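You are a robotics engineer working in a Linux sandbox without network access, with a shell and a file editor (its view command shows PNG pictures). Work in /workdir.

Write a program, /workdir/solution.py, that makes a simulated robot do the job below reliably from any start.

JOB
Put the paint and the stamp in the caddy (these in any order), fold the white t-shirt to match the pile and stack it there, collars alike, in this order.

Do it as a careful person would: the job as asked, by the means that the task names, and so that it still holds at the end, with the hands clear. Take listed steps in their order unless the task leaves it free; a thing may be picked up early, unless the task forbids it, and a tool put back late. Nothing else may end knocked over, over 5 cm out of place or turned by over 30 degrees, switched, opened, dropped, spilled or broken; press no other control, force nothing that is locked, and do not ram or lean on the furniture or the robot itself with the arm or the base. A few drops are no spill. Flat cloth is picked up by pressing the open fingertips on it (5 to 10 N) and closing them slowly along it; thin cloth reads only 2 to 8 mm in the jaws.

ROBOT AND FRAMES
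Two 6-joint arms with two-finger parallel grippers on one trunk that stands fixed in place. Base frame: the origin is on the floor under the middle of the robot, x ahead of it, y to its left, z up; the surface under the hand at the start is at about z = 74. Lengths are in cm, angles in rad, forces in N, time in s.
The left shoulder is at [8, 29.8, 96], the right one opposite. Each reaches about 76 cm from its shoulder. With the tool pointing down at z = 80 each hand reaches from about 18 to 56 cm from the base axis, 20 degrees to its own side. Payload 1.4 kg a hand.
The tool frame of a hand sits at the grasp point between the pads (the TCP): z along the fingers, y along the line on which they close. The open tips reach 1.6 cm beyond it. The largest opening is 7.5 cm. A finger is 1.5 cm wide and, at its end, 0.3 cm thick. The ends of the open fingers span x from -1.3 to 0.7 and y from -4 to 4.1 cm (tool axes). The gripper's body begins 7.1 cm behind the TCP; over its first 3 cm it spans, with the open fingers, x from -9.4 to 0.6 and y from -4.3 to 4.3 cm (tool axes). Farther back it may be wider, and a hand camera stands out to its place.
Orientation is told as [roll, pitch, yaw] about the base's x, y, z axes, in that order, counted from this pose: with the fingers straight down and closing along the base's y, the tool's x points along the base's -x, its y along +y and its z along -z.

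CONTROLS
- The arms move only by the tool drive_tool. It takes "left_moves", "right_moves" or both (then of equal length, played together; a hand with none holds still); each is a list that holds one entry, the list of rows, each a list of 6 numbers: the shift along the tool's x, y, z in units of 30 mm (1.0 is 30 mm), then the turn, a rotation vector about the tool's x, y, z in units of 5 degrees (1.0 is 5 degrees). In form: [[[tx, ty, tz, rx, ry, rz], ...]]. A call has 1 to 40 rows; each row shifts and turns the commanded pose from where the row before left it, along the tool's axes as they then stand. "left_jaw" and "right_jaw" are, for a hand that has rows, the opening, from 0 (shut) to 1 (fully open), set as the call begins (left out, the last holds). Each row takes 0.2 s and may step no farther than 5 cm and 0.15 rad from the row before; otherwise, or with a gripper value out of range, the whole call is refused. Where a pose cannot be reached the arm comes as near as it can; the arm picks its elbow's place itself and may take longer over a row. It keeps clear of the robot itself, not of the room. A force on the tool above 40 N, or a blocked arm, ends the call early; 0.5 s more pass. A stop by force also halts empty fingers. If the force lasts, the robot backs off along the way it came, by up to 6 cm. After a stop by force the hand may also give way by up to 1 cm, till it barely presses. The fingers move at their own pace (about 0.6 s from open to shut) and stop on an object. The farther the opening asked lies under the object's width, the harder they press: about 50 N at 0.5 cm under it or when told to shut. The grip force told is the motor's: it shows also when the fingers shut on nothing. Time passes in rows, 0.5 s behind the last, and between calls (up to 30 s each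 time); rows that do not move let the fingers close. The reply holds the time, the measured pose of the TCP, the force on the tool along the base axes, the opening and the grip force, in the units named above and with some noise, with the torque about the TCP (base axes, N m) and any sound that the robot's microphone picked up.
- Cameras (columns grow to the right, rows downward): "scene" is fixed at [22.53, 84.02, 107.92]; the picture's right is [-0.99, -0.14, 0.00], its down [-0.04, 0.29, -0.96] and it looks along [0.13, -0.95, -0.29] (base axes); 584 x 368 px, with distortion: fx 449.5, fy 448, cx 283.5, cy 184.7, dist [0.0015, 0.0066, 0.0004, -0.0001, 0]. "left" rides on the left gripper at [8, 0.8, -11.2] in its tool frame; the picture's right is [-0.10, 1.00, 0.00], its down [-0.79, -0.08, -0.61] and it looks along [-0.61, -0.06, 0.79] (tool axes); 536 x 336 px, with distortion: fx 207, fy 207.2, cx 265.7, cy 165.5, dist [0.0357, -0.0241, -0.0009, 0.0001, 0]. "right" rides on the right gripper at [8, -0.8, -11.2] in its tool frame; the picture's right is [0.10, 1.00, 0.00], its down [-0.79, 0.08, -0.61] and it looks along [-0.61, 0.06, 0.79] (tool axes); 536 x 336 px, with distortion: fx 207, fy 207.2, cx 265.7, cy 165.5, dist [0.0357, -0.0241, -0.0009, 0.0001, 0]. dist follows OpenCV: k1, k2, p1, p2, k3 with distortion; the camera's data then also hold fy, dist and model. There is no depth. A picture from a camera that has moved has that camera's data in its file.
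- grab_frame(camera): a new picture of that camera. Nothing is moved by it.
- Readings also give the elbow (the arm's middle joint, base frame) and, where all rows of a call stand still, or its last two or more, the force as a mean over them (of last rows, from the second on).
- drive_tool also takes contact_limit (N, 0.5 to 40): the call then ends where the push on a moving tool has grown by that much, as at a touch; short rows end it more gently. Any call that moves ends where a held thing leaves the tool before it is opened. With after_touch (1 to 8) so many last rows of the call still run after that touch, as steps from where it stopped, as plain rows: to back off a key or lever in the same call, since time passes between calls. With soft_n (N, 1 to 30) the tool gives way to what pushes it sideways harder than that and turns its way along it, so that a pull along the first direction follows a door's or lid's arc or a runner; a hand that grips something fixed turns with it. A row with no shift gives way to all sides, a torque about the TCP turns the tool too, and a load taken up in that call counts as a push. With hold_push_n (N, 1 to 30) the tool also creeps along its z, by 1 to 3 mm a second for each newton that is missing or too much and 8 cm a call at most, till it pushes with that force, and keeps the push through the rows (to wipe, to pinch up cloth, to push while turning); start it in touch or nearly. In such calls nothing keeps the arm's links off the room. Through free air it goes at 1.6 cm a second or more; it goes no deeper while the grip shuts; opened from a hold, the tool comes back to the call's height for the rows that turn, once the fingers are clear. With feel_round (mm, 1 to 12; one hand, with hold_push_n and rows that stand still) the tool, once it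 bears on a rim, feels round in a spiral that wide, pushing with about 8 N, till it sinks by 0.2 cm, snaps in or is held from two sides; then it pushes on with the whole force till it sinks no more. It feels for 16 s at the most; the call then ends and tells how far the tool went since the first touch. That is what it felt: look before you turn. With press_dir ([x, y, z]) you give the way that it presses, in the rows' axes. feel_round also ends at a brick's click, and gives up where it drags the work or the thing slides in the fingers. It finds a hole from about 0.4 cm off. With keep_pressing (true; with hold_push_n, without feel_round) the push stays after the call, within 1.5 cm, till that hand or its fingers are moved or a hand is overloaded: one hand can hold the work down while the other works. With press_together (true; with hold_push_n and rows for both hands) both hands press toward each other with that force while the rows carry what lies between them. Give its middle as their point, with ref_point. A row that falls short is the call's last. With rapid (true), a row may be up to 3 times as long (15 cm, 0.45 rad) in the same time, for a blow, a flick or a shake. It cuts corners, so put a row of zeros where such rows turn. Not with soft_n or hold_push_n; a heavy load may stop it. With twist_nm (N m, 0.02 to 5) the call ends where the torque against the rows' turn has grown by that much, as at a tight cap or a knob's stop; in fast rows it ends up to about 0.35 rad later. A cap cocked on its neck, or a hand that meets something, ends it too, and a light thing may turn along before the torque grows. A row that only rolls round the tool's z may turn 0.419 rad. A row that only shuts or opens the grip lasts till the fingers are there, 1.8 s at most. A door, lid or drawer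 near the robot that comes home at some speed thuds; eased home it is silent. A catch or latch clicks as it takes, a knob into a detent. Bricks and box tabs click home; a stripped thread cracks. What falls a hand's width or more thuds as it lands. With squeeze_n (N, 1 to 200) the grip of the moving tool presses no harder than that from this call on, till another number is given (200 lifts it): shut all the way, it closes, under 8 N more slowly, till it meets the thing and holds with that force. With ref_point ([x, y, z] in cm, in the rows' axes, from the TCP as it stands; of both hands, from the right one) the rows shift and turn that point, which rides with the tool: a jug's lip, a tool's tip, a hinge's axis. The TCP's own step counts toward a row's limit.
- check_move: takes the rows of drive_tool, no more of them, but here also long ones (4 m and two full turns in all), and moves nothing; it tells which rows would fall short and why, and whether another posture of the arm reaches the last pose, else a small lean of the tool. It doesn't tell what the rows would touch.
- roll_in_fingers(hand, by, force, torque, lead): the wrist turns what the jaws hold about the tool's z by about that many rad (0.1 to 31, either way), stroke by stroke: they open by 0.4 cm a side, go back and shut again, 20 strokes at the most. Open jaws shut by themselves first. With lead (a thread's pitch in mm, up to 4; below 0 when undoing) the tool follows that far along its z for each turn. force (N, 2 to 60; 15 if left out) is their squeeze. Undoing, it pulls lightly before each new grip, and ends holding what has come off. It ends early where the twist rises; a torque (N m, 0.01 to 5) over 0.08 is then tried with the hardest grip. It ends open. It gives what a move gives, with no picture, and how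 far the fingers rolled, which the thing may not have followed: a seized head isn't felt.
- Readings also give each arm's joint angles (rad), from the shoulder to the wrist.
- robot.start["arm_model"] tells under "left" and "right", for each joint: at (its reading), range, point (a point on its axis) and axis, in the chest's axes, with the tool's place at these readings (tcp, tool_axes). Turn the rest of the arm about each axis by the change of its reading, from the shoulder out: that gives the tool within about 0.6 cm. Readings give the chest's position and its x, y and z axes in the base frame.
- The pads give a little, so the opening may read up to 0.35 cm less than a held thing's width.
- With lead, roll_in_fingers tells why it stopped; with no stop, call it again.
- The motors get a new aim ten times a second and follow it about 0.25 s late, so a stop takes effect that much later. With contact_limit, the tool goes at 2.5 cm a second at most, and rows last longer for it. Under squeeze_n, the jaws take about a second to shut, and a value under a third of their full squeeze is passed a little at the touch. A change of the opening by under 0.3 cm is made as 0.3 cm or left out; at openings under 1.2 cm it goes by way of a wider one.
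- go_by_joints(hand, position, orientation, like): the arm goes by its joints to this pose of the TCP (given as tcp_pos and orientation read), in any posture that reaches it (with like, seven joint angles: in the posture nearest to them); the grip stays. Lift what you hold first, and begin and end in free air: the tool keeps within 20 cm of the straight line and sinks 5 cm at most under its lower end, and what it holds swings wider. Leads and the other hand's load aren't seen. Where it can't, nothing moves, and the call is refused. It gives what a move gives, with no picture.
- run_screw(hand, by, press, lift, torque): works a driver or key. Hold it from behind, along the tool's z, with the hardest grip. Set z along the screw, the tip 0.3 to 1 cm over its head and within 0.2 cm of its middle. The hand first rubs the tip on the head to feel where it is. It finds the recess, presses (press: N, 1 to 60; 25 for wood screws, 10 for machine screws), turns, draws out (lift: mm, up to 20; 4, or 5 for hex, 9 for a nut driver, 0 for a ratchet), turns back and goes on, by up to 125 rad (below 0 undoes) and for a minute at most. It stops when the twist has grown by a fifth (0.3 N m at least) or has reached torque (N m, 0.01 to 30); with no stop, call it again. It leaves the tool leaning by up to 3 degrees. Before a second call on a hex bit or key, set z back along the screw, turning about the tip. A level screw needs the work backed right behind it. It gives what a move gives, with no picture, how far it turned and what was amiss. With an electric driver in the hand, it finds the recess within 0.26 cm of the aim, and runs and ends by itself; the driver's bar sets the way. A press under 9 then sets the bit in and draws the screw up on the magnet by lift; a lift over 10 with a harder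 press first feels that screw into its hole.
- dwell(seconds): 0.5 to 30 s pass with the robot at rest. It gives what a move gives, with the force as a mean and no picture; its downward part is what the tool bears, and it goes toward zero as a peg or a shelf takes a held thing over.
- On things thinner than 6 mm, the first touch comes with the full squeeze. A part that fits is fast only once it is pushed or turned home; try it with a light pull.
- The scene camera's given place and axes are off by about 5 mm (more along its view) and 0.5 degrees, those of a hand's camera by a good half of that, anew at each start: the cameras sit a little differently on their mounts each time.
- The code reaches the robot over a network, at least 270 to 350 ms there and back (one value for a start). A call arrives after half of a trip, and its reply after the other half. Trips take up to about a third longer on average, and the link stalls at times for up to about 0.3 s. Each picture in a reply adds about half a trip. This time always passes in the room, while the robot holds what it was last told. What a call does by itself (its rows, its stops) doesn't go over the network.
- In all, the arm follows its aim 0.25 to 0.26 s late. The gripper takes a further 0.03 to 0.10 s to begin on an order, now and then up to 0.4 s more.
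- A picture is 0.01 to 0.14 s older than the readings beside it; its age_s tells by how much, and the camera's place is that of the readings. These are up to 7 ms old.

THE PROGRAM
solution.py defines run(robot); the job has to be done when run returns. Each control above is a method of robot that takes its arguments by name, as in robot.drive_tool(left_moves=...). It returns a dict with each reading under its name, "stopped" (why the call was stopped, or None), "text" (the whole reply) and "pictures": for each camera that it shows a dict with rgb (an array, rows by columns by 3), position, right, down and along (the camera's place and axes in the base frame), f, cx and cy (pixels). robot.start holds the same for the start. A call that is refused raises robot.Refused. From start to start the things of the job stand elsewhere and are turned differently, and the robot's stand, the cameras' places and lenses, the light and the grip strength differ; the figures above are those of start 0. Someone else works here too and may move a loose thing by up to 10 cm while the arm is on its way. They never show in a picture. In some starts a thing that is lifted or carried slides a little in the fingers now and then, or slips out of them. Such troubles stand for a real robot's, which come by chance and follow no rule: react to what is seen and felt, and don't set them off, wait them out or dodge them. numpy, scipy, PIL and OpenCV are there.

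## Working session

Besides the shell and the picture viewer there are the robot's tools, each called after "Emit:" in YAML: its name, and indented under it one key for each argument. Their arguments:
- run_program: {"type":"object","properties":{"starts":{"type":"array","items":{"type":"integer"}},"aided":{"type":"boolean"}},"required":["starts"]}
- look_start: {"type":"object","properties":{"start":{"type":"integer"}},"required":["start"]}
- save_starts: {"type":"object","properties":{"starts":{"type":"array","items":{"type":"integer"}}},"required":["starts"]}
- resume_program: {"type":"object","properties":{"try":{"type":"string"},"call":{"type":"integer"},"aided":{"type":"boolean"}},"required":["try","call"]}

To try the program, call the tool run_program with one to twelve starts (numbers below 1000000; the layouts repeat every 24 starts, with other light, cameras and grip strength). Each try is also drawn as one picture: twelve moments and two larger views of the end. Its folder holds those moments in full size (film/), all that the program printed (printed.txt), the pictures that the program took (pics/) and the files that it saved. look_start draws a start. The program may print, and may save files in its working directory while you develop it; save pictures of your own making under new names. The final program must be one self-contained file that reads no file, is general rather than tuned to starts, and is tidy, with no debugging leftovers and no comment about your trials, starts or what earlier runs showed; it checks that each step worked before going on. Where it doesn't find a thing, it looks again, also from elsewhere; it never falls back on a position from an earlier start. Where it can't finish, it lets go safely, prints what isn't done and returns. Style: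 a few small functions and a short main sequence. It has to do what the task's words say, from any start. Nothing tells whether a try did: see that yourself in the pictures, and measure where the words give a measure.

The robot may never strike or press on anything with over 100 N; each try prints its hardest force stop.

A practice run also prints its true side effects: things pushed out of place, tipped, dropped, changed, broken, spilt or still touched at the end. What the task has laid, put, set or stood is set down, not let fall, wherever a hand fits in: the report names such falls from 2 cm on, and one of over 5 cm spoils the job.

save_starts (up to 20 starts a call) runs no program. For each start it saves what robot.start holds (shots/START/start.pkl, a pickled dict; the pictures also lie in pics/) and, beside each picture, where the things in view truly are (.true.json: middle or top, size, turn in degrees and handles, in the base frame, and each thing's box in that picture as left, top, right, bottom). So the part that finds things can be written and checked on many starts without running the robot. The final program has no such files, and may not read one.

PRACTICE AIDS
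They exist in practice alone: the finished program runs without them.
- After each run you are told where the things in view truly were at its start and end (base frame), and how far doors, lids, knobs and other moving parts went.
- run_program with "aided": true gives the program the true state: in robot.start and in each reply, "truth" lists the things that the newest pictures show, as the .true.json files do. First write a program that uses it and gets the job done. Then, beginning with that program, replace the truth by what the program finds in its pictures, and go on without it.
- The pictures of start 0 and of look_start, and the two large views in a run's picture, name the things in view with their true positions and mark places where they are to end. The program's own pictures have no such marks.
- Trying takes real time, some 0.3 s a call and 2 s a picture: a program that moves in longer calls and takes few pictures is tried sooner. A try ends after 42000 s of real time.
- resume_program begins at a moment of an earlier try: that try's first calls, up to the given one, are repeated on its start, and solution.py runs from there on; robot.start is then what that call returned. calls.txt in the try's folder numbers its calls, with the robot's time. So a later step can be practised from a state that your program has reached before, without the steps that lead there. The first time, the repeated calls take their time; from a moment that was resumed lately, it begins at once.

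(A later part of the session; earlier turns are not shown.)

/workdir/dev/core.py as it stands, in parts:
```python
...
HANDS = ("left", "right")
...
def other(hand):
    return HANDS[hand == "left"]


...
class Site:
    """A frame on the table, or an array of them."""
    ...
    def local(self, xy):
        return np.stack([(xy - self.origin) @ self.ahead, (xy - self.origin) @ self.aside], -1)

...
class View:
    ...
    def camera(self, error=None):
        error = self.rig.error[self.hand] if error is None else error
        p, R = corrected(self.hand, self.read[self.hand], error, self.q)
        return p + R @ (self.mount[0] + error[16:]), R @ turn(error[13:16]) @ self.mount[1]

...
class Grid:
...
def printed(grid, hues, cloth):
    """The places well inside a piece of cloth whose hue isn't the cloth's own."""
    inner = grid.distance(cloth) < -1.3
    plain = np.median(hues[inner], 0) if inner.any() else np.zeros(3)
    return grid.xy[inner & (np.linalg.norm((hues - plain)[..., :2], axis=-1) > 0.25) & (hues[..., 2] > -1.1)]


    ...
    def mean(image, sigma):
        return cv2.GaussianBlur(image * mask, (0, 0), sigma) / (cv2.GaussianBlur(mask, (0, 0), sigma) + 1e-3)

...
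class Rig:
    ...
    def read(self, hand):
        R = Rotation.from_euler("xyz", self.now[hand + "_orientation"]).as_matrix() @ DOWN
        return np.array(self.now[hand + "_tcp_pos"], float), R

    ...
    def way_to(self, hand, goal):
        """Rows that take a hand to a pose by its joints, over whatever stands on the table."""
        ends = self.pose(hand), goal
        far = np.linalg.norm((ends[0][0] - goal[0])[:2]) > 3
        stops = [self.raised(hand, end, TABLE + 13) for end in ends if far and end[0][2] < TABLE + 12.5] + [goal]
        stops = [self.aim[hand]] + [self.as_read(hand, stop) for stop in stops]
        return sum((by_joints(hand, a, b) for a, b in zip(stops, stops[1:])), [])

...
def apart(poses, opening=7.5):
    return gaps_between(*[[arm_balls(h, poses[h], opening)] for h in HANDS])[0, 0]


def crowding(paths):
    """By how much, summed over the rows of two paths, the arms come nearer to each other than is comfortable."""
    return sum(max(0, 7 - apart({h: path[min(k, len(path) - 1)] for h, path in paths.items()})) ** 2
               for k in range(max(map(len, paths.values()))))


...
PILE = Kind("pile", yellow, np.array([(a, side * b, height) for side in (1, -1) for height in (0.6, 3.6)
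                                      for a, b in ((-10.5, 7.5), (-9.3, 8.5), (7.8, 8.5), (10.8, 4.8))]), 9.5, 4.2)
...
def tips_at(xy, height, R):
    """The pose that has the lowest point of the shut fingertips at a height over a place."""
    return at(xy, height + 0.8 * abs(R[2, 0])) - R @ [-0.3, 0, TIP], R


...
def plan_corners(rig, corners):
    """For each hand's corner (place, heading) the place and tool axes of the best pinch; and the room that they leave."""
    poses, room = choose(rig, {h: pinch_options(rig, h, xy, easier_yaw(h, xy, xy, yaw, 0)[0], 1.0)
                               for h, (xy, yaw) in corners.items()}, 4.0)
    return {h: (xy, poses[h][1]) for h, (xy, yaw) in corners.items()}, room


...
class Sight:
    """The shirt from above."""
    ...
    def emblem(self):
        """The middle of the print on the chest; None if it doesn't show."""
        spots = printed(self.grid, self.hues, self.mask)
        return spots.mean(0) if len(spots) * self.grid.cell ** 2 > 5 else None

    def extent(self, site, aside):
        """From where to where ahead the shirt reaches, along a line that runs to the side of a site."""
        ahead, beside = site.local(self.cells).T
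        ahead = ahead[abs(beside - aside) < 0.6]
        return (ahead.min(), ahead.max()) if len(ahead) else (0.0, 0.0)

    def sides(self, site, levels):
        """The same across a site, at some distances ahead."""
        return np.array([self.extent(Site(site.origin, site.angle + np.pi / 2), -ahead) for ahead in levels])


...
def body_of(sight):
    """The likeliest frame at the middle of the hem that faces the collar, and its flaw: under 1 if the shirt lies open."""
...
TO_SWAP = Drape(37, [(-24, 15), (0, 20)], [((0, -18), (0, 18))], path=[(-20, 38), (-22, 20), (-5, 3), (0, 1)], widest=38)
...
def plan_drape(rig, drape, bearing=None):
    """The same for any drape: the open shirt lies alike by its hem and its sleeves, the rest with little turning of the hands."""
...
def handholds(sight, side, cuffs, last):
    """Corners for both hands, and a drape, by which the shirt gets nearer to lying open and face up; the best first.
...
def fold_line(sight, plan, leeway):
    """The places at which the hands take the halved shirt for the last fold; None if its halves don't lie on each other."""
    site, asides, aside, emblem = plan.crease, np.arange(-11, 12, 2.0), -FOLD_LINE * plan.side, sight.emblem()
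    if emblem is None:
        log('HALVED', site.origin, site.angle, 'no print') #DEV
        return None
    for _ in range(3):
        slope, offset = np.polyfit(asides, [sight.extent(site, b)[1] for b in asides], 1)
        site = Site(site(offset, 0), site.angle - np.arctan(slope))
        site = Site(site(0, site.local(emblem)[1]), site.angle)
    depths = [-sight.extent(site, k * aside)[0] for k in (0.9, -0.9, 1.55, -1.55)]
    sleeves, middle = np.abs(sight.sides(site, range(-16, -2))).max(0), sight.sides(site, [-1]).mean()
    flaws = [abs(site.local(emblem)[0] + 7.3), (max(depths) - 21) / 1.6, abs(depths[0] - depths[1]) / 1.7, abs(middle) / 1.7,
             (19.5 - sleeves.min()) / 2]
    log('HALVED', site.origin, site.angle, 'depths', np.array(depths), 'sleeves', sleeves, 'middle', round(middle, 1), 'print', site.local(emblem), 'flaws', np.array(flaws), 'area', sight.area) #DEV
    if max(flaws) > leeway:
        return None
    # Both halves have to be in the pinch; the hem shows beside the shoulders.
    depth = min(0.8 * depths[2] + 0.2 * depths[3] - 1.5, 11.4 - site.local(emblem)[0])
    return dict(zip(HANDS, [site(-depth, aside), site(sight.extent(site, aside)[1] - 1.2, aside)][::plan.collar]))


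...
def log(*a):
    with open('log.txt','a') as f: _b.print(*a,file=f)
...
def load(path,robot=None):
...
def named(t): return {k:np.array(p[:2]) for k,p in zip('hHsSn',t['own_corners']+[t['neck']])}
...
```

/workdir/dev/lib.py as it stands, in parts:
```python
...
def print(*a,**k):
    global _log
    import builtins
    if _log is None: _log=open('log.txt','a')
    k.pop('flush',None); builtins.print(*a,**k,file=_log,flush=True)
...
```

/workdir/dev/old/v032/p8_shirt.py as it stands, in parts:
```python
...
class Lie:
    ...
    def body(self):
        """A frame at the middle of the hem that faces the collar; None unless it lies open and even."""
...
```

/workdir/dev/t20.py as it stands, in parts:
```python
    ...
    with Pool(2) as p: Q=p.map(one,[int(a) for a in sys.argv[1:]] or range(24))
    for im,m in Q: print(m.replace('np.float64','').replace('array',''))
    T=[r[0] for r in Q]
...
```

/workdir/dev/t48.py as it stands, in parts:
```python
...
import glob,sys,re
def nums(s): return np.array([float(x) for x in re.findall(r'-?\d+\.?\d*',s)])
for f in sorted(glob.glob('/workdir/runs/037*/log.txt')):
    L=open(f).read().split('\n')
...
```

```bash
cd /workdir/dev; cat dry2.py | head -70; grep -n "fold pinch" -A14 ../runs/037_start116/log.txt | tail -15 | cut -c1-220
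```

```text
"""dry run of the whole sequence: python3 dry2.py layout"""
import sys,os,numpy as np,time,glob
os.makedirs('/tmp/dry_start0',exist_ok=True); os.chdir('/tmp/dry_start0'); open('log.txt','w')
sys.path.insert(0,'/workdir'); import solution as S
from scipy.spatial.transform import Rotation
ld=lambda p:S.load('/workdir/runs/'+p+'.pkl')
rig,views,t=ld('035_start65/o302'); sc,heap=S.load('/workdir/dev/scenes.pkl')[int(sys.argv[1])]
class Fake:
    Refused=RuntimeError
    def __init__(s): s.start=dict(rig.now); s.now=dict(rig.now)
    def grab_frame(s,camera): return {'pictures':{camera:views[-1].lens}}
    def dwell(s,seconds): return s.now|{"text":""}
    def drive_tool(s,**k):
        n=dict(s.now); n['text']=''; n['stopped']=None
        for h in S.HANDS:
            if h+'_moves' in k:
                p=np.array(n[h+'_tcp_pos'],float); R=Rotation.from_euler('xyz',n[h+'_orientation']).as_matrix()@S.DOWN
                for r in k[h+'_moves'][0]:
                    r=np.array(r); assert np.linalg.norm(r[:3])*3<=5 and np.linalg.norm(r[3:])*np.radians(5)<=.15,r
                    p=p+R@r[:3]*3; R=R@Rotation.from_rotvec(r[3:]*5,degrees=True).as_matrix(); n['t']=round(n['t']+.2/len([g for g in S.HANDS if g+'_moves' in k]),1)
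                    if S.joints(h,p,R)[1]<-0.01: n['text']='OUT OF RANGE'
                n[h+'_tcp_pos']=list(p); n[h+'_orientation']=list(Rotation.from_matrix(R@S.DOWN).as_euler('xyz'))
            if h+'_jaw' in k: n[h+'_opening']=max(0.3,7.5*k[h+'_jaw'])
        s.now=n; return n
rig.robot=S.Spy(Fake()); rig.robot.rig=rig; rig.things={}; rig.obstacles={}; rig.aim={h:rig.read(h) for h in S.HANDS}; rig.cuffs=None; rig.heap=heap[::20]; rig.table=sc.table
for th in sc.things.values(): rig.note(th)
c=rig.things[S.CADDY]; st=rig.note(S.berth(c,S.Thing(S.STAMP,[0,0,0]),[])); rig.note(S.berth(c,S.Thing(S.PAINT,[0,0,0]),[st]))
S.Rig.look=lambda s,h:views[-1]
def sg(p,h=.5): r,v,t=ld(p); return S.Sight(r,v,t['centre'],h)
lies=[sg('035_start'+p) for p in '65/o130 65/o178 61/o285 61/o474 65/o302'.split()]+[sg('036_start85/o322')]
halves=[sg('035_start'+p,1.0) for p in('61/h332','65/h318')]; packet=sg(glob.glob('/workdir/runs/035_start65/k*.pkl')[0][14:-4],6.2)
def cyc(L): L.append(L.pop(0)); return L[-1]
def see(rig,near,height=0.5):
    s=cyc(halves) if height==1.0 else packet if height>2 else cyc(lies); rig.shirt=s.middle; return s
S.see_shirt=see; S.find_shirt=lambda rig:see(rig,0)
def loc(rig,kind,near=None): return rig.note(S.Thing(kind,[*near,rig.things[kind].yaw]))
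S.locate=loc; S.see_caddy=lambda rig,e:rig.note(e); S.see_again=lambda rig,e:rig.note(e); S.take_stock=S.stow=lambda rig:None
S.Rig_=S.Rig; S.Rig=lambda robot:rig; S.Spy_=S.Spy
fl=S.fold_line; N2=[]
def fl2(sight,plan,lee):
    keep=plan.crease; plan.crease=S.Site(sight.middle-[10,0],np.pi); ok=fl(sight,plan,lee); S.log('fold_line',ok); plan.crease=keep
    N2.append(1); return plan.line(keep) if len(N2)>1 else None
S.fold_line=fl2; S.save=lambda *a:None
ln=S.lies_neatly; N=[False,True]; S.lies_neatly=lambda rig:(ln(rig),N.pop(0))[1]
t0=time.time()
try: S.run(rig.robot._r)
finally: print(time.time()-t0)
435:fold pinch 0.10096985114805027
436-#473 t=1029.5 w=8384 ack/fold_onto_pile/pinch/press_on/travel | l [51.23 11.87 79.7 ] F[0.5, 0.4, 1.5] o5.41 g0.0 | r [33.52  7.73 79.66] F[1.3, 1.1, 0.6] o5.41 g0.0
437-#474 t=1030.5 w=8385 stack/fold_onto_pile/pinch/press_on/move | l [50.93 11.8  77.88] F[0.8, 0.1, 1.3] o5.41 g0.1 | r [33.39  7.57 77.84] F[0.9, 0.6, 0.4] o5.41 g0.1
438-#475 t=1032.6 w=8402 _and_stack/fold_onto_pile/pinch/press_on | l [50.77 11.72 75.94] F[0.4, 0.3, 7.6] o5.41 g0.1 | r [33.37  7.29 75.8 ] F[-3.6, -3.7, 8.6] o5.38 g0.0
439-#476 t=1038.5 w=8517 fold_and_stack/fold_onto_pile/pinch/grip | l [49.72 11.7  75.89] F[-0.4, 0.1, 8.2] o0.73 g11.7 | r [34.02  7.44 75.89] F[1.1, -0.4, 5.0] o0.3 g58.0
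440-#477 t=1040.2 w=8548 fold_and_stack/fold_onto_pile/pinch/move | l [49.54 11.68 77.01] F[-3.1, 1.4, -1.6] o0.69 g9.3 | r [34.15  7.4  77.99] F[3.8, 3.0, -1.8] o0.26 g58.1
441-#478 t=1044.5 w=8638 tack/fold_onto_pile/lift_line/sweep/move | l [ 48.82  11.44 111.5 ] F[-4.5, 0.8, -2.7] o0.66 g7.5 | r [ 33.35   6.73 111.77] F[2.9, 0.7, -1.6] o0.26 g58.2
442-#479 t=1050.2 w=8717 _and_stack/fold_onto_pile/lay/sweep/move | l [ 39.8  -27.88 111.94] F[-5.2, 4.9, -0.5] o0.66 g7.5 | r [ 23.64 -26.6  111.87] F[3.2, -1.2, 0.1] o0.26 g57.2
443-FILM ([[40.7, -30.4, 89.0], [41.4, -32.9, 106.6], [35.5, -33.7, 100.1], [34.7, -22.9, 81.7]], [43.3, -30.4, 105.3], 113.7)
444-#481 t=1054.5 w=8780 _and_stack/fold_onto_pile/lay/sweep/move | l [44.89 -6.75 89.71] F[-8.2, 7.5, -1.3] o0.63 g6.0 | r [28.8  -6.17 89.89] F[1.2, -0.3, 0.8] o0.26 g58.0
445-   stop 0.019728161977420073 1.2488216437098023 [ 43.02 -25.32  80.61] [ 25.11 -24.3   80.87]
446-#482 t=1058.0 w=8851 _and_stack/fold_onto_pile/lay/sweep/move | l [ 42.23 -25.28  81.16] F[-7.9, 10.2, 3.1] o0.63 g6.2 | r [ 26.98 -24.19  81.63] F[-0.5, 0.5, 0.7] o0.26 g58.1
447-#483 t=1063.8 w=9002 old_and_stack/fold_onto_pile/let_go/grip | l [ 42.84 -25.64  81.61] F[-0.6, 1.3, 2.0] o2.64 g0.2 | r [ 25.59 -24.31  81.4 ] F[0.0, 1.0, 0.3] o2.64 g0.4
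448-#484 t=1065.8 w=9042 old_and_stack/fold_onto_pile/let_go/move | l [ 42.84 -25.65  89.11] F[-2.8, 3.5, -0.7] o2.64 g0.0 | r [ 25.31 -24.47  89.37] F[-2.0, 1.4, -1.6] o2.64 g0.1
449-#485 t=1072.7 w=9050 d_and_stack/lies_neatly/see_shirt/travel | l [ 25.81  43.57 100.07] F[1.1, 1.0, -0.1] o2.64 g0.0 | r [ 36.56 -18.08  92.25] F[-6.1, -3.3, -1.4] o7.46 g0.0
```

```bash
cd /workdir/dev; cat > t49.py <<'E'
from core import *
import glob,sys,re
def nums(s): return np.array([float(x) for x in re.findall(r'-?\d+\.?\d*',s)])
for f in sorted(glob.glob('/workdir/runs/037*/log.txt')+glob.glob('/workdir/runs/036*/log.txt')):
    L=open(f).read().split('\n'); d=f[:-7]
    for i,l in enumerate(L):
        if l.startswith('TRUTH o'):
            name=l.split()[1]
            if 'face True' not in L[i-1]: continue
            if float(L[i-1].split('flaw')[1].split()[0])>1.5: continue
            rig,views,t=load(d+name+'.pkl'); s=Sight(rig,views,rig.shirt); body,flaw=body_of(s)
            if body is None or s.emblem() is None: continue
            sp=body.local(printed(s.grid,s.hues,s.mask)); top=s.extent(body,0)[1]
            nxt=next((k for k in range(i+1,len(L)) if L[k].startswith(('LIE','HALVED'))),None); res=''
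            if nxt and L[nxt].startswith('HALVED') and 'no print' not in L[nxt]:
                k=next(k for k in range(nxt,len(L)) if L[k].startswith('TRUTH h')); r2,v2,t2=load(d+L[k].split()[1]+'.pkl'); hn=nums(L[nxt]); cr=Site(hn[:2],hn[2]); N=named(t2)
                w=nums(L[i-1].split('waist')[1].replace('np.float64',''))[:2]
                res=f"crease at {body.local(w)[0]:.1f} -> print {cr.local(Sight(r2,v2,r2.shirt,1.0).emblem())[0]:.1f} neck {cr.local(N['n'])[0]:.1f} hem {cr.local(N['h'])[0]:.1f} {cr.local(N['H'])[0]:.1f}"
            print(d[-13:-1],name,f"flaw {flaw:.2f} area {s.area:.0f} top {top:.1f} print {sp[:,0].mean():.1f} low {np.percentile(sp[:,0],1):.1f} high {np.percentile(sp[:,0],99):.1f} n {len(sp)/16:.0f} top-print {top-sp[:,0].mean():.1f} neck {body.local(named(t)['n'])[0]:.1f} |",res)
E
python3 t49.py
```

```text
/036_start73 o191 flaw 1.42 area 880 top 28.0 print 23.4 low 18.2 high 27.7 n 30 top-print 4.5 neck 30.1 | 
/036_start73 o237 flaw 0.89 area 1039 top 31.4 print 26.9 low 22.9 high 31.8 n 22 top-print 4.5 neck 25.1 | 
/036_start73 o258 flaw 0.82 area 1043 top 31.6 print 27.3 low 23.3 high 32.3 n 15 top-print 4.3 neck 25.4 | 
/036_start73 o282 flaw 1.21 area 994 top 29.2 print 25.6 low 22.6 high 28.9 n 14 top-print 3.7 neck 20.7 | 
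/036_start73 o307 flaw 1.21 area 962 top 29.0 print 25.2 low 22.6 high 27.5 n 10 top-print 3.7 neck 18.0 | 
/036_start73 o332 flaw 1.49 area 964 top 28.4 print 25.5 low 22.7 high 27.5 n 10 top-print 3.0 neck 18.0 | 
/036_start75 o234 flaw 0.75 area 1350 top 39.9 print 26.6 low 20.1 high 32.6 n 35 top-print 13.3 neck 40.6 | Traceback (most recent call last):
  File "/workdir/dev/t49.py", line 17, in <module>
    w=nums(L[i-1].split('waist')[1].replace('np.float64',''))[:2]
           ~~~~~~~~~~~~~~~~~~~~~^^^
IndexError: list index out of range
```

```bash
cd /workdir/dev; sed -i "s#+glob.glob('/workdir/runs/036\*/log.txt')##" t49.py; python3 t49.py
```

```text
037_start102 o253 flaw 0.22 area 1381 top 41.8 print 28.5 low 22.2 high 34.7 n 40 top-print 13.3 neck 42.6 | crease at 21.2 -> print -8.0 neck -21.8 hem -19.0 -21.8
037_start102 o452 flaw 0.73 area 1056 top 29.7 print 27.7 low 26.5 high 29.3 n 6 top-print 1.9 neck 18.8 | 
037_start102 o476 flaw 0.60 area 1292 top 39.0 print 26.9 low 20.8 high 32.9 n 39 top-print 12.1 neck 39.7 | crease at 20.1 -> print -6.6 neck -20.2 hem -22.9 -21.0
037_start103 o484 flaw 0.31 area 1174 top 34.9 print 25.5 low 22.1 high 28.6 n 17 top-print 9.4 neck 29.1 | 
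037_start103 o505 flaw 0.67 area 1281 top 39.3 print 25.7 low 4.6 high 32.2 n 34 top-print 13.6 neck 39.8 | crease at 19.3 -> print -11.9 neck -23.0 hem -31.7 -15.5
037_start103 o701 flaw 0.21 area 1226 top 36.6 print 26.9 low 21.6 high 31.3 n 29 top-print 9.7 neck 31.0 | crease at 20.1 -> print -16.7 neck -27.3 hem -14.2 -29.7
037_start106 o320 flaw 0.69 area 1033 top 32.4 print 26.9 low 21.8 high 31.1 n 24 top-print 5.4 neck 23.3 | 
037_start106 o343 flaw 0.47 area 1353 top 41.1 print 28.6 low 22.3 high 34.6 n 37 top-print 12.5 neck 41.7 | crease at 21.3 -> print -7.5 neck -21.3 hem -20.4 -20.4
037_start107 o179 flaw 0.71 area 1282 top 39.5 print 28.5 low 24.3 high 33.1 n 29 top-print 11.0 neck 39.4 | crease at 21.3 -> print -9.1 neck -21.8 hem -16.7 -17.3
037_start107 o225 flaw 0.52 area 1160 top 34.1 print 27.9 low 22.3 high 32.5 n 30 top-print 6.1 neck 28.2 | 
037_start107 o248 flaw 0.33 area 1380 top 41.6 print 28.2 low 21.8 high 34.5 n 38 top-print 13.4 neck 42.0 | crease at 21.0 -> print -7.6 neck -21.3 hem -20.4 -17.8
037_start107 o469 flaw 0.24 area 1200 top 36.1 print 26.4 low 22.6 high 31.3 n 17 top-print 9.6 neck 31.0 | crease at 19.9 -> print -9.8 neck -23.4 hem -17.6 -14.3
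037_start107 o565 flaw 0.40 area 1081 top 32.3 print 26.9 low 21.8 high 31.4 n 31 top-print 5.4 neck 24.3 | 
037_start107 o588 flaw 0.39 area 1366 top 42.1 print 28.5 low 22.1 high 34.6 n 38 top-print 13.6 neck 42.5 | crease at 21.2 -> print -7.7 neck -21.8 hem -19.0 -21.4
037_start110 o222 flaw 0.21 area 1308 top 40.0 print 28.1 low 22.1 high 34.1 n 37 top-print 11.9 neck 40.6 | crease at 21.0 -> print -7.0 neck -20.1 hem -22.6 -19.5
037_start110 o389 flaw 0.47 area 1171 top 36.5 print 28.0 low 22.0 high 33.7 n 37 top-print 8.6 neck 33.7 | 
037_start110 o412 flaw 0.80 area 1041 top 30.7 print 26.6 low 22.9 high 29.9 n 16 top-print 4.2 neck 20.2 | 
037_start110 o437 flaw 0.52 area 1350 top 40.8 print 27.8 low 21.5 high 34.0 n 41 top-print 13.0 neck 41.4 | crease at 20.8 -> print -7.6 neck -21.3 hem -19.0 -18.2
037_start111 o186 flaw 1.28 area 1140 top 37.7 print 26.5 low 20.2 high 32.3 n 33 top-print 11.2 neck 38.2 | 
037_start111 o213 flaw 0.53 area 1091 top 32.6 print 27.4 low 23.1 high 31.7 n 20 top-print 5.1 neck 23.5 | 
037_start111 o238 flaw 0.54 area 1430 top 41.5 print 28.7 low 22.6 high 34.7 n 35 top-print 12.8 neck 41.8 | crease at 21.4 -> print -7.7 neck -21.7 hem -21.5 -19.9
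037_start114 o256 flaw 0.71 area 1080 top 30.5 print 28.6 low 27.3 high 29.9 n 5 top-print 1.9 neck 19.9 | 
037_start114 o280 flaw 0.45 area 1309 top 38.0 print 25.7 low 19.3 high 32.2 n 43 top-print 12.3 neck 38.6 | crease at 19.4 -> print -6.6 neck -19.9 hem -22.5 -22.8
037_start114 o513 flaw 0.36 area 1288 top 36.6 print 28.3 low 22.3 high 33.6 n 38 top-print 8.3 neck 37.5 | crease at 21.0 -> print -8.1 neck -21.7 hem -19.5 -20.0
037_start115 o423 flaw 0.29 area 1093 top 31.5 print 27.0 low 22.4 high 30.6 n 25 top-print 4.5 neck 23.4 | 
037_start115 o444 flaw 0.43 area 1381 top 41.5 print 28.5 low 22.0 high 34.7 n 35 top-print 13.1 neck 42.1 | crease at 21.2 -> print -7.6 neck -22.0 hem -21.0 -20.9
037_start116 o180 flaw 0.38 area 1051 top 30.7 print 26.0 low 21.6 high 29.6 n 22 top-print 4.7 neck 24.7 | 
037_start116 o203 flaw 0.21 area 1362 top 40.8 print 27.9 low 21.5 high 34.0 n 37 top-print 12.9 neck 41.6 | crease at 20.9 -> print -8.0 neck -22.0 hem -19.8 -21.7
037_start116 o390 flaw 0.80 area 1205 top 39.3 print 27.7 low 21.5 high 33.7 n 34 top-print 11.6 neck 38.5 | crease at 20.7 -> print -6.6 neck -20.9 hem -23.0 -18.5
037_start116 o440 flaw 0.30 area 1196 top 35.9 print 28.5 low 22.4 high 34.4 n 34 top-print 7.4 neck 31.8 | crease at 21.3 -> print -8.4 neck -22.6 hem -20.5 -19.2
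037_start117 o277 flaw 0.48 area 1356 top 40.6 print 26.9 low 20.4 high 33.2 n 41 top-print 13.7 neck 40.9 | crease at 20.1 -> print -7.7 neck -20.4 hem -18.7 -17.3
037_start117 o549 flaw 0.89 area 1181 top 38.7 print 26.9 low 20.7 high 33.0 n 35 top-print 11.8 neck 38.7 | crease at 20.1 -> print -16.4 neck -24.5 hem -19.6 -38.4
037_start167 o146 flaw 0.50 area 1156 top 33.0 print 27.2 low 22.3 high 31.8 n 32 top-print 5.8 neck 26.5 | 
037_start167 o323 flaw 0.52 area 1427 top 42.0 print 28.6 low 22.2 high 35.0 n 41 top-print 13.4 neck 42.4 | crease at 21.4 -> print -7.3 neck -21.1 hem -21.6 -20.8
/037_start98 o233 flaw 0.27 area 1194 top 35.2 print 26.8 low 21.5 high 32.7 n 28 top-print 8.4 neck 32.1 | crease at 20.1 -> print -9.6 neck -23.7 hem -18.5 -16.9
/037_start98 o284 flaw 0.40 area 1217 top 36.2 print 29.1 low 22.5 high 34.7 n 41 top-print 7.2 neck 33.0 | crease at 21.6 -> print -8.7 neck -23.0 hem -18.1 -17.1
/037_start98 o335 flaw 0.54 area 1220 top 35.2 print 28.2 low 22.4 high 33.8 n 35 top-print 7.0 neck 34.0 | crease at 21.0 -> print -8.9 neck -23.0 hem -17.4 -16.0
/037_start98 o386 flaw 0.61 area 1198 top 34.4 print 28.2 low 22.5 high 33.2 n 34 top-print 6.2 neck 31.3 | 
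/037_start98 o409 flaw 0.35 area 1393 top 41.6 print 28.7 low 22.3 high 34.9 n 40 top-print 12.9 neck 42.6 | crease at 21.4 -> print -8.6 neck -22.7 hem -20.7 -17.0
/037_start98 o559 flaw 0.42 area 1174 top 33.8 print 27.8 low 22.3 high 32.5 n 37 top-print 6.0 neck 24.8 | 
/037_start98 o668 flaw 0.66 area 1157 top 33.7 print 24.4 low 22.2 high 25.9 n 9 top-print 9.3 neck 26.4 | 
```

```bash
cd /workdir/dev; grep -h -B1 -A3 "TO_SWAP" ../runs/037*/log.txt | grep -E "TO_SWAP|tight" | head -20; grep -h -A12 "hold \['TO_SWAP" ../runs/037*/log.txt | grep -E "^spread" ; cat > t50.py <<'E'
from core import *
for f,L,Rr in (('037_start98/o600',(26.35,-7.15),(57.25,12.7)),('037_start102/o177',(26.31,-7.78),(58.76,11.23)),('037_start167/o249',(60.27,-10.24),(25.78,7.25))):
    rig,views,t=load('/workdir/runs/'+f+'.pkl'); s=Sight(rig,views,rig.shirt)
    corners=handholds(s,1,rig.cuffs,None)[0][0]; spots,room=plan_corners(rig,corners)
    goals={h:tips_at(xy,3.5,R) for h,(xy,R) in spots.items()}
    paths={h:rig.way_to(h,g) for h,g in goals.items()}
    opts=[paths]+[{h: paths[h], other(h): [rig.aim[other(h)]] * len(paths[h]) + paths[other(h)]} for h in HANDS]
    print(f,room,apart(goals,3.5),[(g[0],g[1][:,2]) for g in goals.values()])
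    for o in opts:
        g=np.array([apart({h:p[min(k,len(p)-1)] for h,p in o.items()}) for k in range(max(map(len,o.values())))]); print('  ',round(crowding(o)),g[-12:], g.min())
    for b in (None,0,1,-1): print(b,[(x.origin,round(x.angle,2)) if isinstance(x,Site) else round(x,2) for x in plan_drape(rig,TO_SWAP,b)])
E
python3 t50.py
```

```text
   hold ['TO_SWAP'] [56.39 11.46] [ 31.04 -25.24] 0.11
   tight 3.5
   hold ['TO_SWAP'] [ 75.26 -35.63] [ 44.63 -38.36] -2.07
   tight 4.9
   hold ['TO_SWAP'] [30.64 24.67] [57.45 -9.9 ] 0.14
   tight 4.0
   hold ['TO_SWAP'] [55.46 15.22] [ 51.37 -20.9 ] 0.14
   tight 3.7
spread [42.  2.] 2.09 -1
spread [ 28. -34.] 3.49 -1
spread [42. -2.] 4.19 -1
spread [42.  2.] 2.09 -1
037_start98/o600 0.024619067789966056 1.4564240252087073 [(array([26.52, -6.86, 79.43]), array([-0.26, -0.38, -0.89])), (array([56.63, 11.51, 78.94]), array([ 0.3 ,  0.68, -0.67]))]
   384 [12.81  8.09  4.26  3.03  1.93  3.17  2.31 -0.3  -1.52 -2.07 -0.88  1.7 ] -2.0702674066897244
   1531 [-3.6  -3.41 -2.58 -1.26 -2.53 -1.64  1.18  4.75  6.31  4.62  3.07  1.7 ] -5.574123455897645
   305 [17.1  13.33 10.29  7.77  5.66  4.68  3.45  0.62 -1.52 -2.07 -0.88  1.7 ] -2.0702674066897244
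None [(array([44., -2.]), np.float64(4.71)), np.float64(3.37), 1]
0 [(array([42., -2.]), np.float64(4.19)), np.float64(3.76), -1]
1 [(array([42., -2.]), np.float64(4.19)), np.float64(3.43), -1]
-1 [(array([44., -2.]), np.float64(4.71)), np.float64(3.47), 1]
037_start102/o177 0.10845685277365476 5.5712154565362875 [(array([25.65, -6.45, 78.94]), array([ 0.33, -0.67, -0.67])), (array([57.82, 10.16, 78.94]), array([ 0.51,  0.55, -0.67]))]
   173 [ 8.21  5.88  6.08  7.23  5.4   4.26  2.96  2.19  0.17 -0.27  2.53  5.55] -0.2657168263916492
   729 [0.39 2.04 3.65 4.57 5.01 6.68 9.16 8.62 7.74 7.41 6.7  5.55] -2.997588047958766
   181 [14.09 12.17  8.44  5.47  4.29  3.82  2.96  2.19  0.17 -0.27  2.53  5.55] -0.2657168263916492
None [(array([44.,  2.]), np.float64(1.57)), np.float64(3.37), 1]
0 [(array([42., -2.]), np.float64(4.19)), np.float64(3.76), -1]
1 [(array([42., -2.]), np.float64(4.19)), np.float64(3.43), -1]
-1 [(array([42.,  2.]), np.float64(2.09)), np.float64(3.44), -1]
037_start167/o249 0.021205785260725564 4.797171414671416 [(array([58.85, -9.52, 78.94]), array([ 0.64, -0.38, -0.67])), (array([25.47,  5.96, 78.94]), array([ 0.23,  0.71, -0.67]))]
   275 [10.72  8.1   4.79  3.66  2.79  2.15  1.55  0.23 -1.12  0.29  2.2   4.17] -1.117352589376654
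   275 [11.43  7.52  4.71  3.66  2.79  2.15  1.55  0.23 -1.12  0.29  2.2   4.17] -1.117352589376654
   593 [-0.31 -1.1   3.2   6.27  5.71  5.59  7.05  9.48  8.85  7.62  6.16  4.17] -2.5523497128155967
None [(array([42., -2.]), np.float64(4.19)), np.float64(3.96), -1]
0 [(array([42., -2.]), np.float64(4.19)), np.float64(4.29), -1]
1 [(array([42., -2.]), np.float64(4.19)), np.float64(3.96), -1]
-1 [(array([42.,  2.]), np.float64(2.09)), np.float64(3.99), -1]
```

```bash
cd /workdir/dev; cat > t51.py <<'E'
from core import *
import glob,sys
for f in sorted(sum([glob.glob('/workdir/runs/'+g+'/k*.pkl') for g in sys.argv[1:]],[])):
    rig,views,t=load(f); pile=rig.things[PILE].site; l=pile.local(np.array(t['corners'])[:,:2]); out=[]
    for h in (4.2,5.2,6.2,7.2):
        s=Sight(rig,views,pile.origin,h)
        out.append(np.r_[np.median([s.extent(pile,b) for b in range(-6,7,2)],0), np.median(s.sides(pile,range(-8,7,2)),0)].round(1))
    print(f[-13:-4],len(views),'cam',pile.local(views[0].camera()[0][:2]).round(0),round(views[0].camera()[0][2]-74),*out,'neck',round(pile.local(np.array(t['neck'][:2]))[0],1),'c',np.sort(l[:,0]).round(1),np.sort(l[:,1]).round(1))
E
python3 t51.py '037*'
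```

```text
t102/k305 4 cam [-4. -1.] 31 [ -8.6  11.6 -10.1  10.7] [-8.5 11.2 -9.8 10.3] [-8.4 10.8 -9.6 10. ] [-8.2 10.4 -9.4  9.5] neck 11.7 c [-10.   -5.    9.8  13. ] [-9.9 -8.2  8.2 10.8]
t102/k528 4 cam [-7. -1.] 30 [ -8.8  12.3 -11.8   9.4] [ -8.8  11.8 -11.4   9. ] [ -8.8  11.3 -11.1   8.6] [ -8.6  10.8 -10.8   8.2] neck 11.8 c [-9.5 -7.1  6.8 11. ] [-12.  -10.6   7.7   7.8]
t106/k393 3 cam [-4. -3.] 31 [ -9.8  11.7 -10.8  10.8] [ -9.5  11.2 -10.8  10.3] [ -9.4  10.5 -10.9   9.7] [ -9.1  10.  -10.9   9.2] neck 11.2 c [-9.6 -8.5 10.4 10.5] [-11.4 -11.1   8.3  10.5]
t107/k300 4 cam [-3. -3.] 30 [-8.5 11.9 -9.9 10. ] [-8.3 11.5 -9.7  9.7] [-8.1 11.2 -9.6  9.3] [-8.  10.9 -9.4  9. ] neck 11.9 c [-7.4 -7.4  9.3 11.4] [-10.4  -8.9   8.1   8.6]
t107/k638 3 cam [-2. -4.] 30 [ -8.6  12.3 -11.7   9.7] [ -8.5  11.6 -11.6   9.5] [ -8.2  11.1 -11.4   9.1] [ -7.9  10.6 -11.3   8.8] neck 12.0 c [-7.9 -7.8 10.9 11.4] [-11.3 -10.9   8.   10.6]
t110/k274 4 cam [-6. -3.] 30 [ -9.5  10.5 -11.5  10.9] [ -9.5  10.  -11.3  10.4] [ -9.5   9.7 -11.1  10.1] [ -9.3   9.5 -10.8   9.4] neck 10.0 c [-9.5 -9.2  9.5 11.2] [-11.2  -8.6   8.1   8.4]
t110/k487 3 cam [-4. -2.] 30 [ -8.7  12.  -10.3  10. ] [ -8.5  11.5 -10.3   9.5] [ -8.3  11.  -10.5   9. ] [ -8.   10.5 -10.5   8.5] neck 11.6 c [-8.8 -8.6 10.  11.9] [-11.9 -10.    6.3   9.3]
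t111/k288 4 cam [-7. -1.] 30 [ -9.6  11.6 -10.5  10.5] [ -9.7  11.  -10.2  10.2] [ -9.8  10.4 -10.   10. ] [ -9.9   9.7 -10.    9.9] neck 11.0 c [-10.8  -8.6   9.8  11.9] [-10.8  -9.    7.1   9.6]
t114/k331 3 cam [-11.  -9.] 33 [ -8.5  12.7 -10.9  10.6] [ -8.7  12.  -11.2   9.9] [ -8.7  11.2 -11.4   8.9] [25.9 35.3  0.   0. ] neck 10.4 c [-8.1 -7.  12.5 13.7] [-9.9 -9.5  6.9  8.1]
t114/k565 3 cam [-3. -5.] 31 [-11.9  10.6  -8.7   9.8] [-11.7  10.6  -8.6   9.2] [-11.6  10.5  -8.4   8.6] [-11.4  10.4  -8.3   7.9] neck 10.5 c [-11.9  -8.4   8.6  11.4] [-10.6  -6.2   7.8   8.1]
t115/k496 4 cam [-5. -2.] 31 [ -8.9  11.5 -11.7  11.1] [ -8.9  11.1 -11.4  10.7] [ -8.9  10.7 -11.   10.3] [ -8.9  10.4 -10.7   9.8] neck 11.7 c [-8.7 -8.6  9.4 11.1] [-10.7 -10.2   9.   10.2]
t116/k255 4 cam [-3. -3.] 30 [ -8.9  11.4 -11.6   9.5] [ -8.7  11.  -11.3   9.2] [ -8.5  10.8 -11.1   8.9] [ -8.4  10.3 -11.    8.7] neck 11.6 c [-8.9 -7.5 11.4 11.5] [-11.5  -9.2   7.4   7.9]
t116/k492 4 cam [-4. -3.] 30 [-8.8 12.  -9.8  9.7] [-8.8 11.6 -9.6  9.4] [-8.6 11.2 -9.4  9.1] [-8.2 10.9 -9.3  8.8] neck 12.2 c [-8.3 -8.2 10.2 12.8] [-10.1  -8.8   6.9   8.9]
t117/k330 3 cam [-9. -9.] 28 [-10.   11.4  -9.6   9.5] [-9.9 10.5 -9.6  8.7] [-9.9  9.6 -9.7  7.9] [-9.6  8.9 -9.9  7.1] neck 10.0 c [-10.5  -7.8   7.6   8.9] [-9.5 -9.2  8.5  9.2]
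t167/k375 4 cam [-2. -2.] 31 [ -9.5  11.4 -10.2   9.6] [ -9.4  11.1 -10.    9.5] [-9.3 11.  -9.8  9.5] [-9.1 10.8 -9.7  9.2] neck 10.9 c [-9.7 -8.4 11.  11.4] [-9.5 -8.7  7.5  9.1]
rt98/k461 4 cam [-7. -0.] 30 [ -8.5  11.9 -12.3  11.2] [ -8.5  11.5 -11.9  10.8] [ -8.7  11.1 -11.6  10.3] [ -8.7  10.6 -11.2   9.8] neck 12.6 c [-9.5 -6.9  9.  13. ] [-12.  -10.8   7.9   9.5]
```

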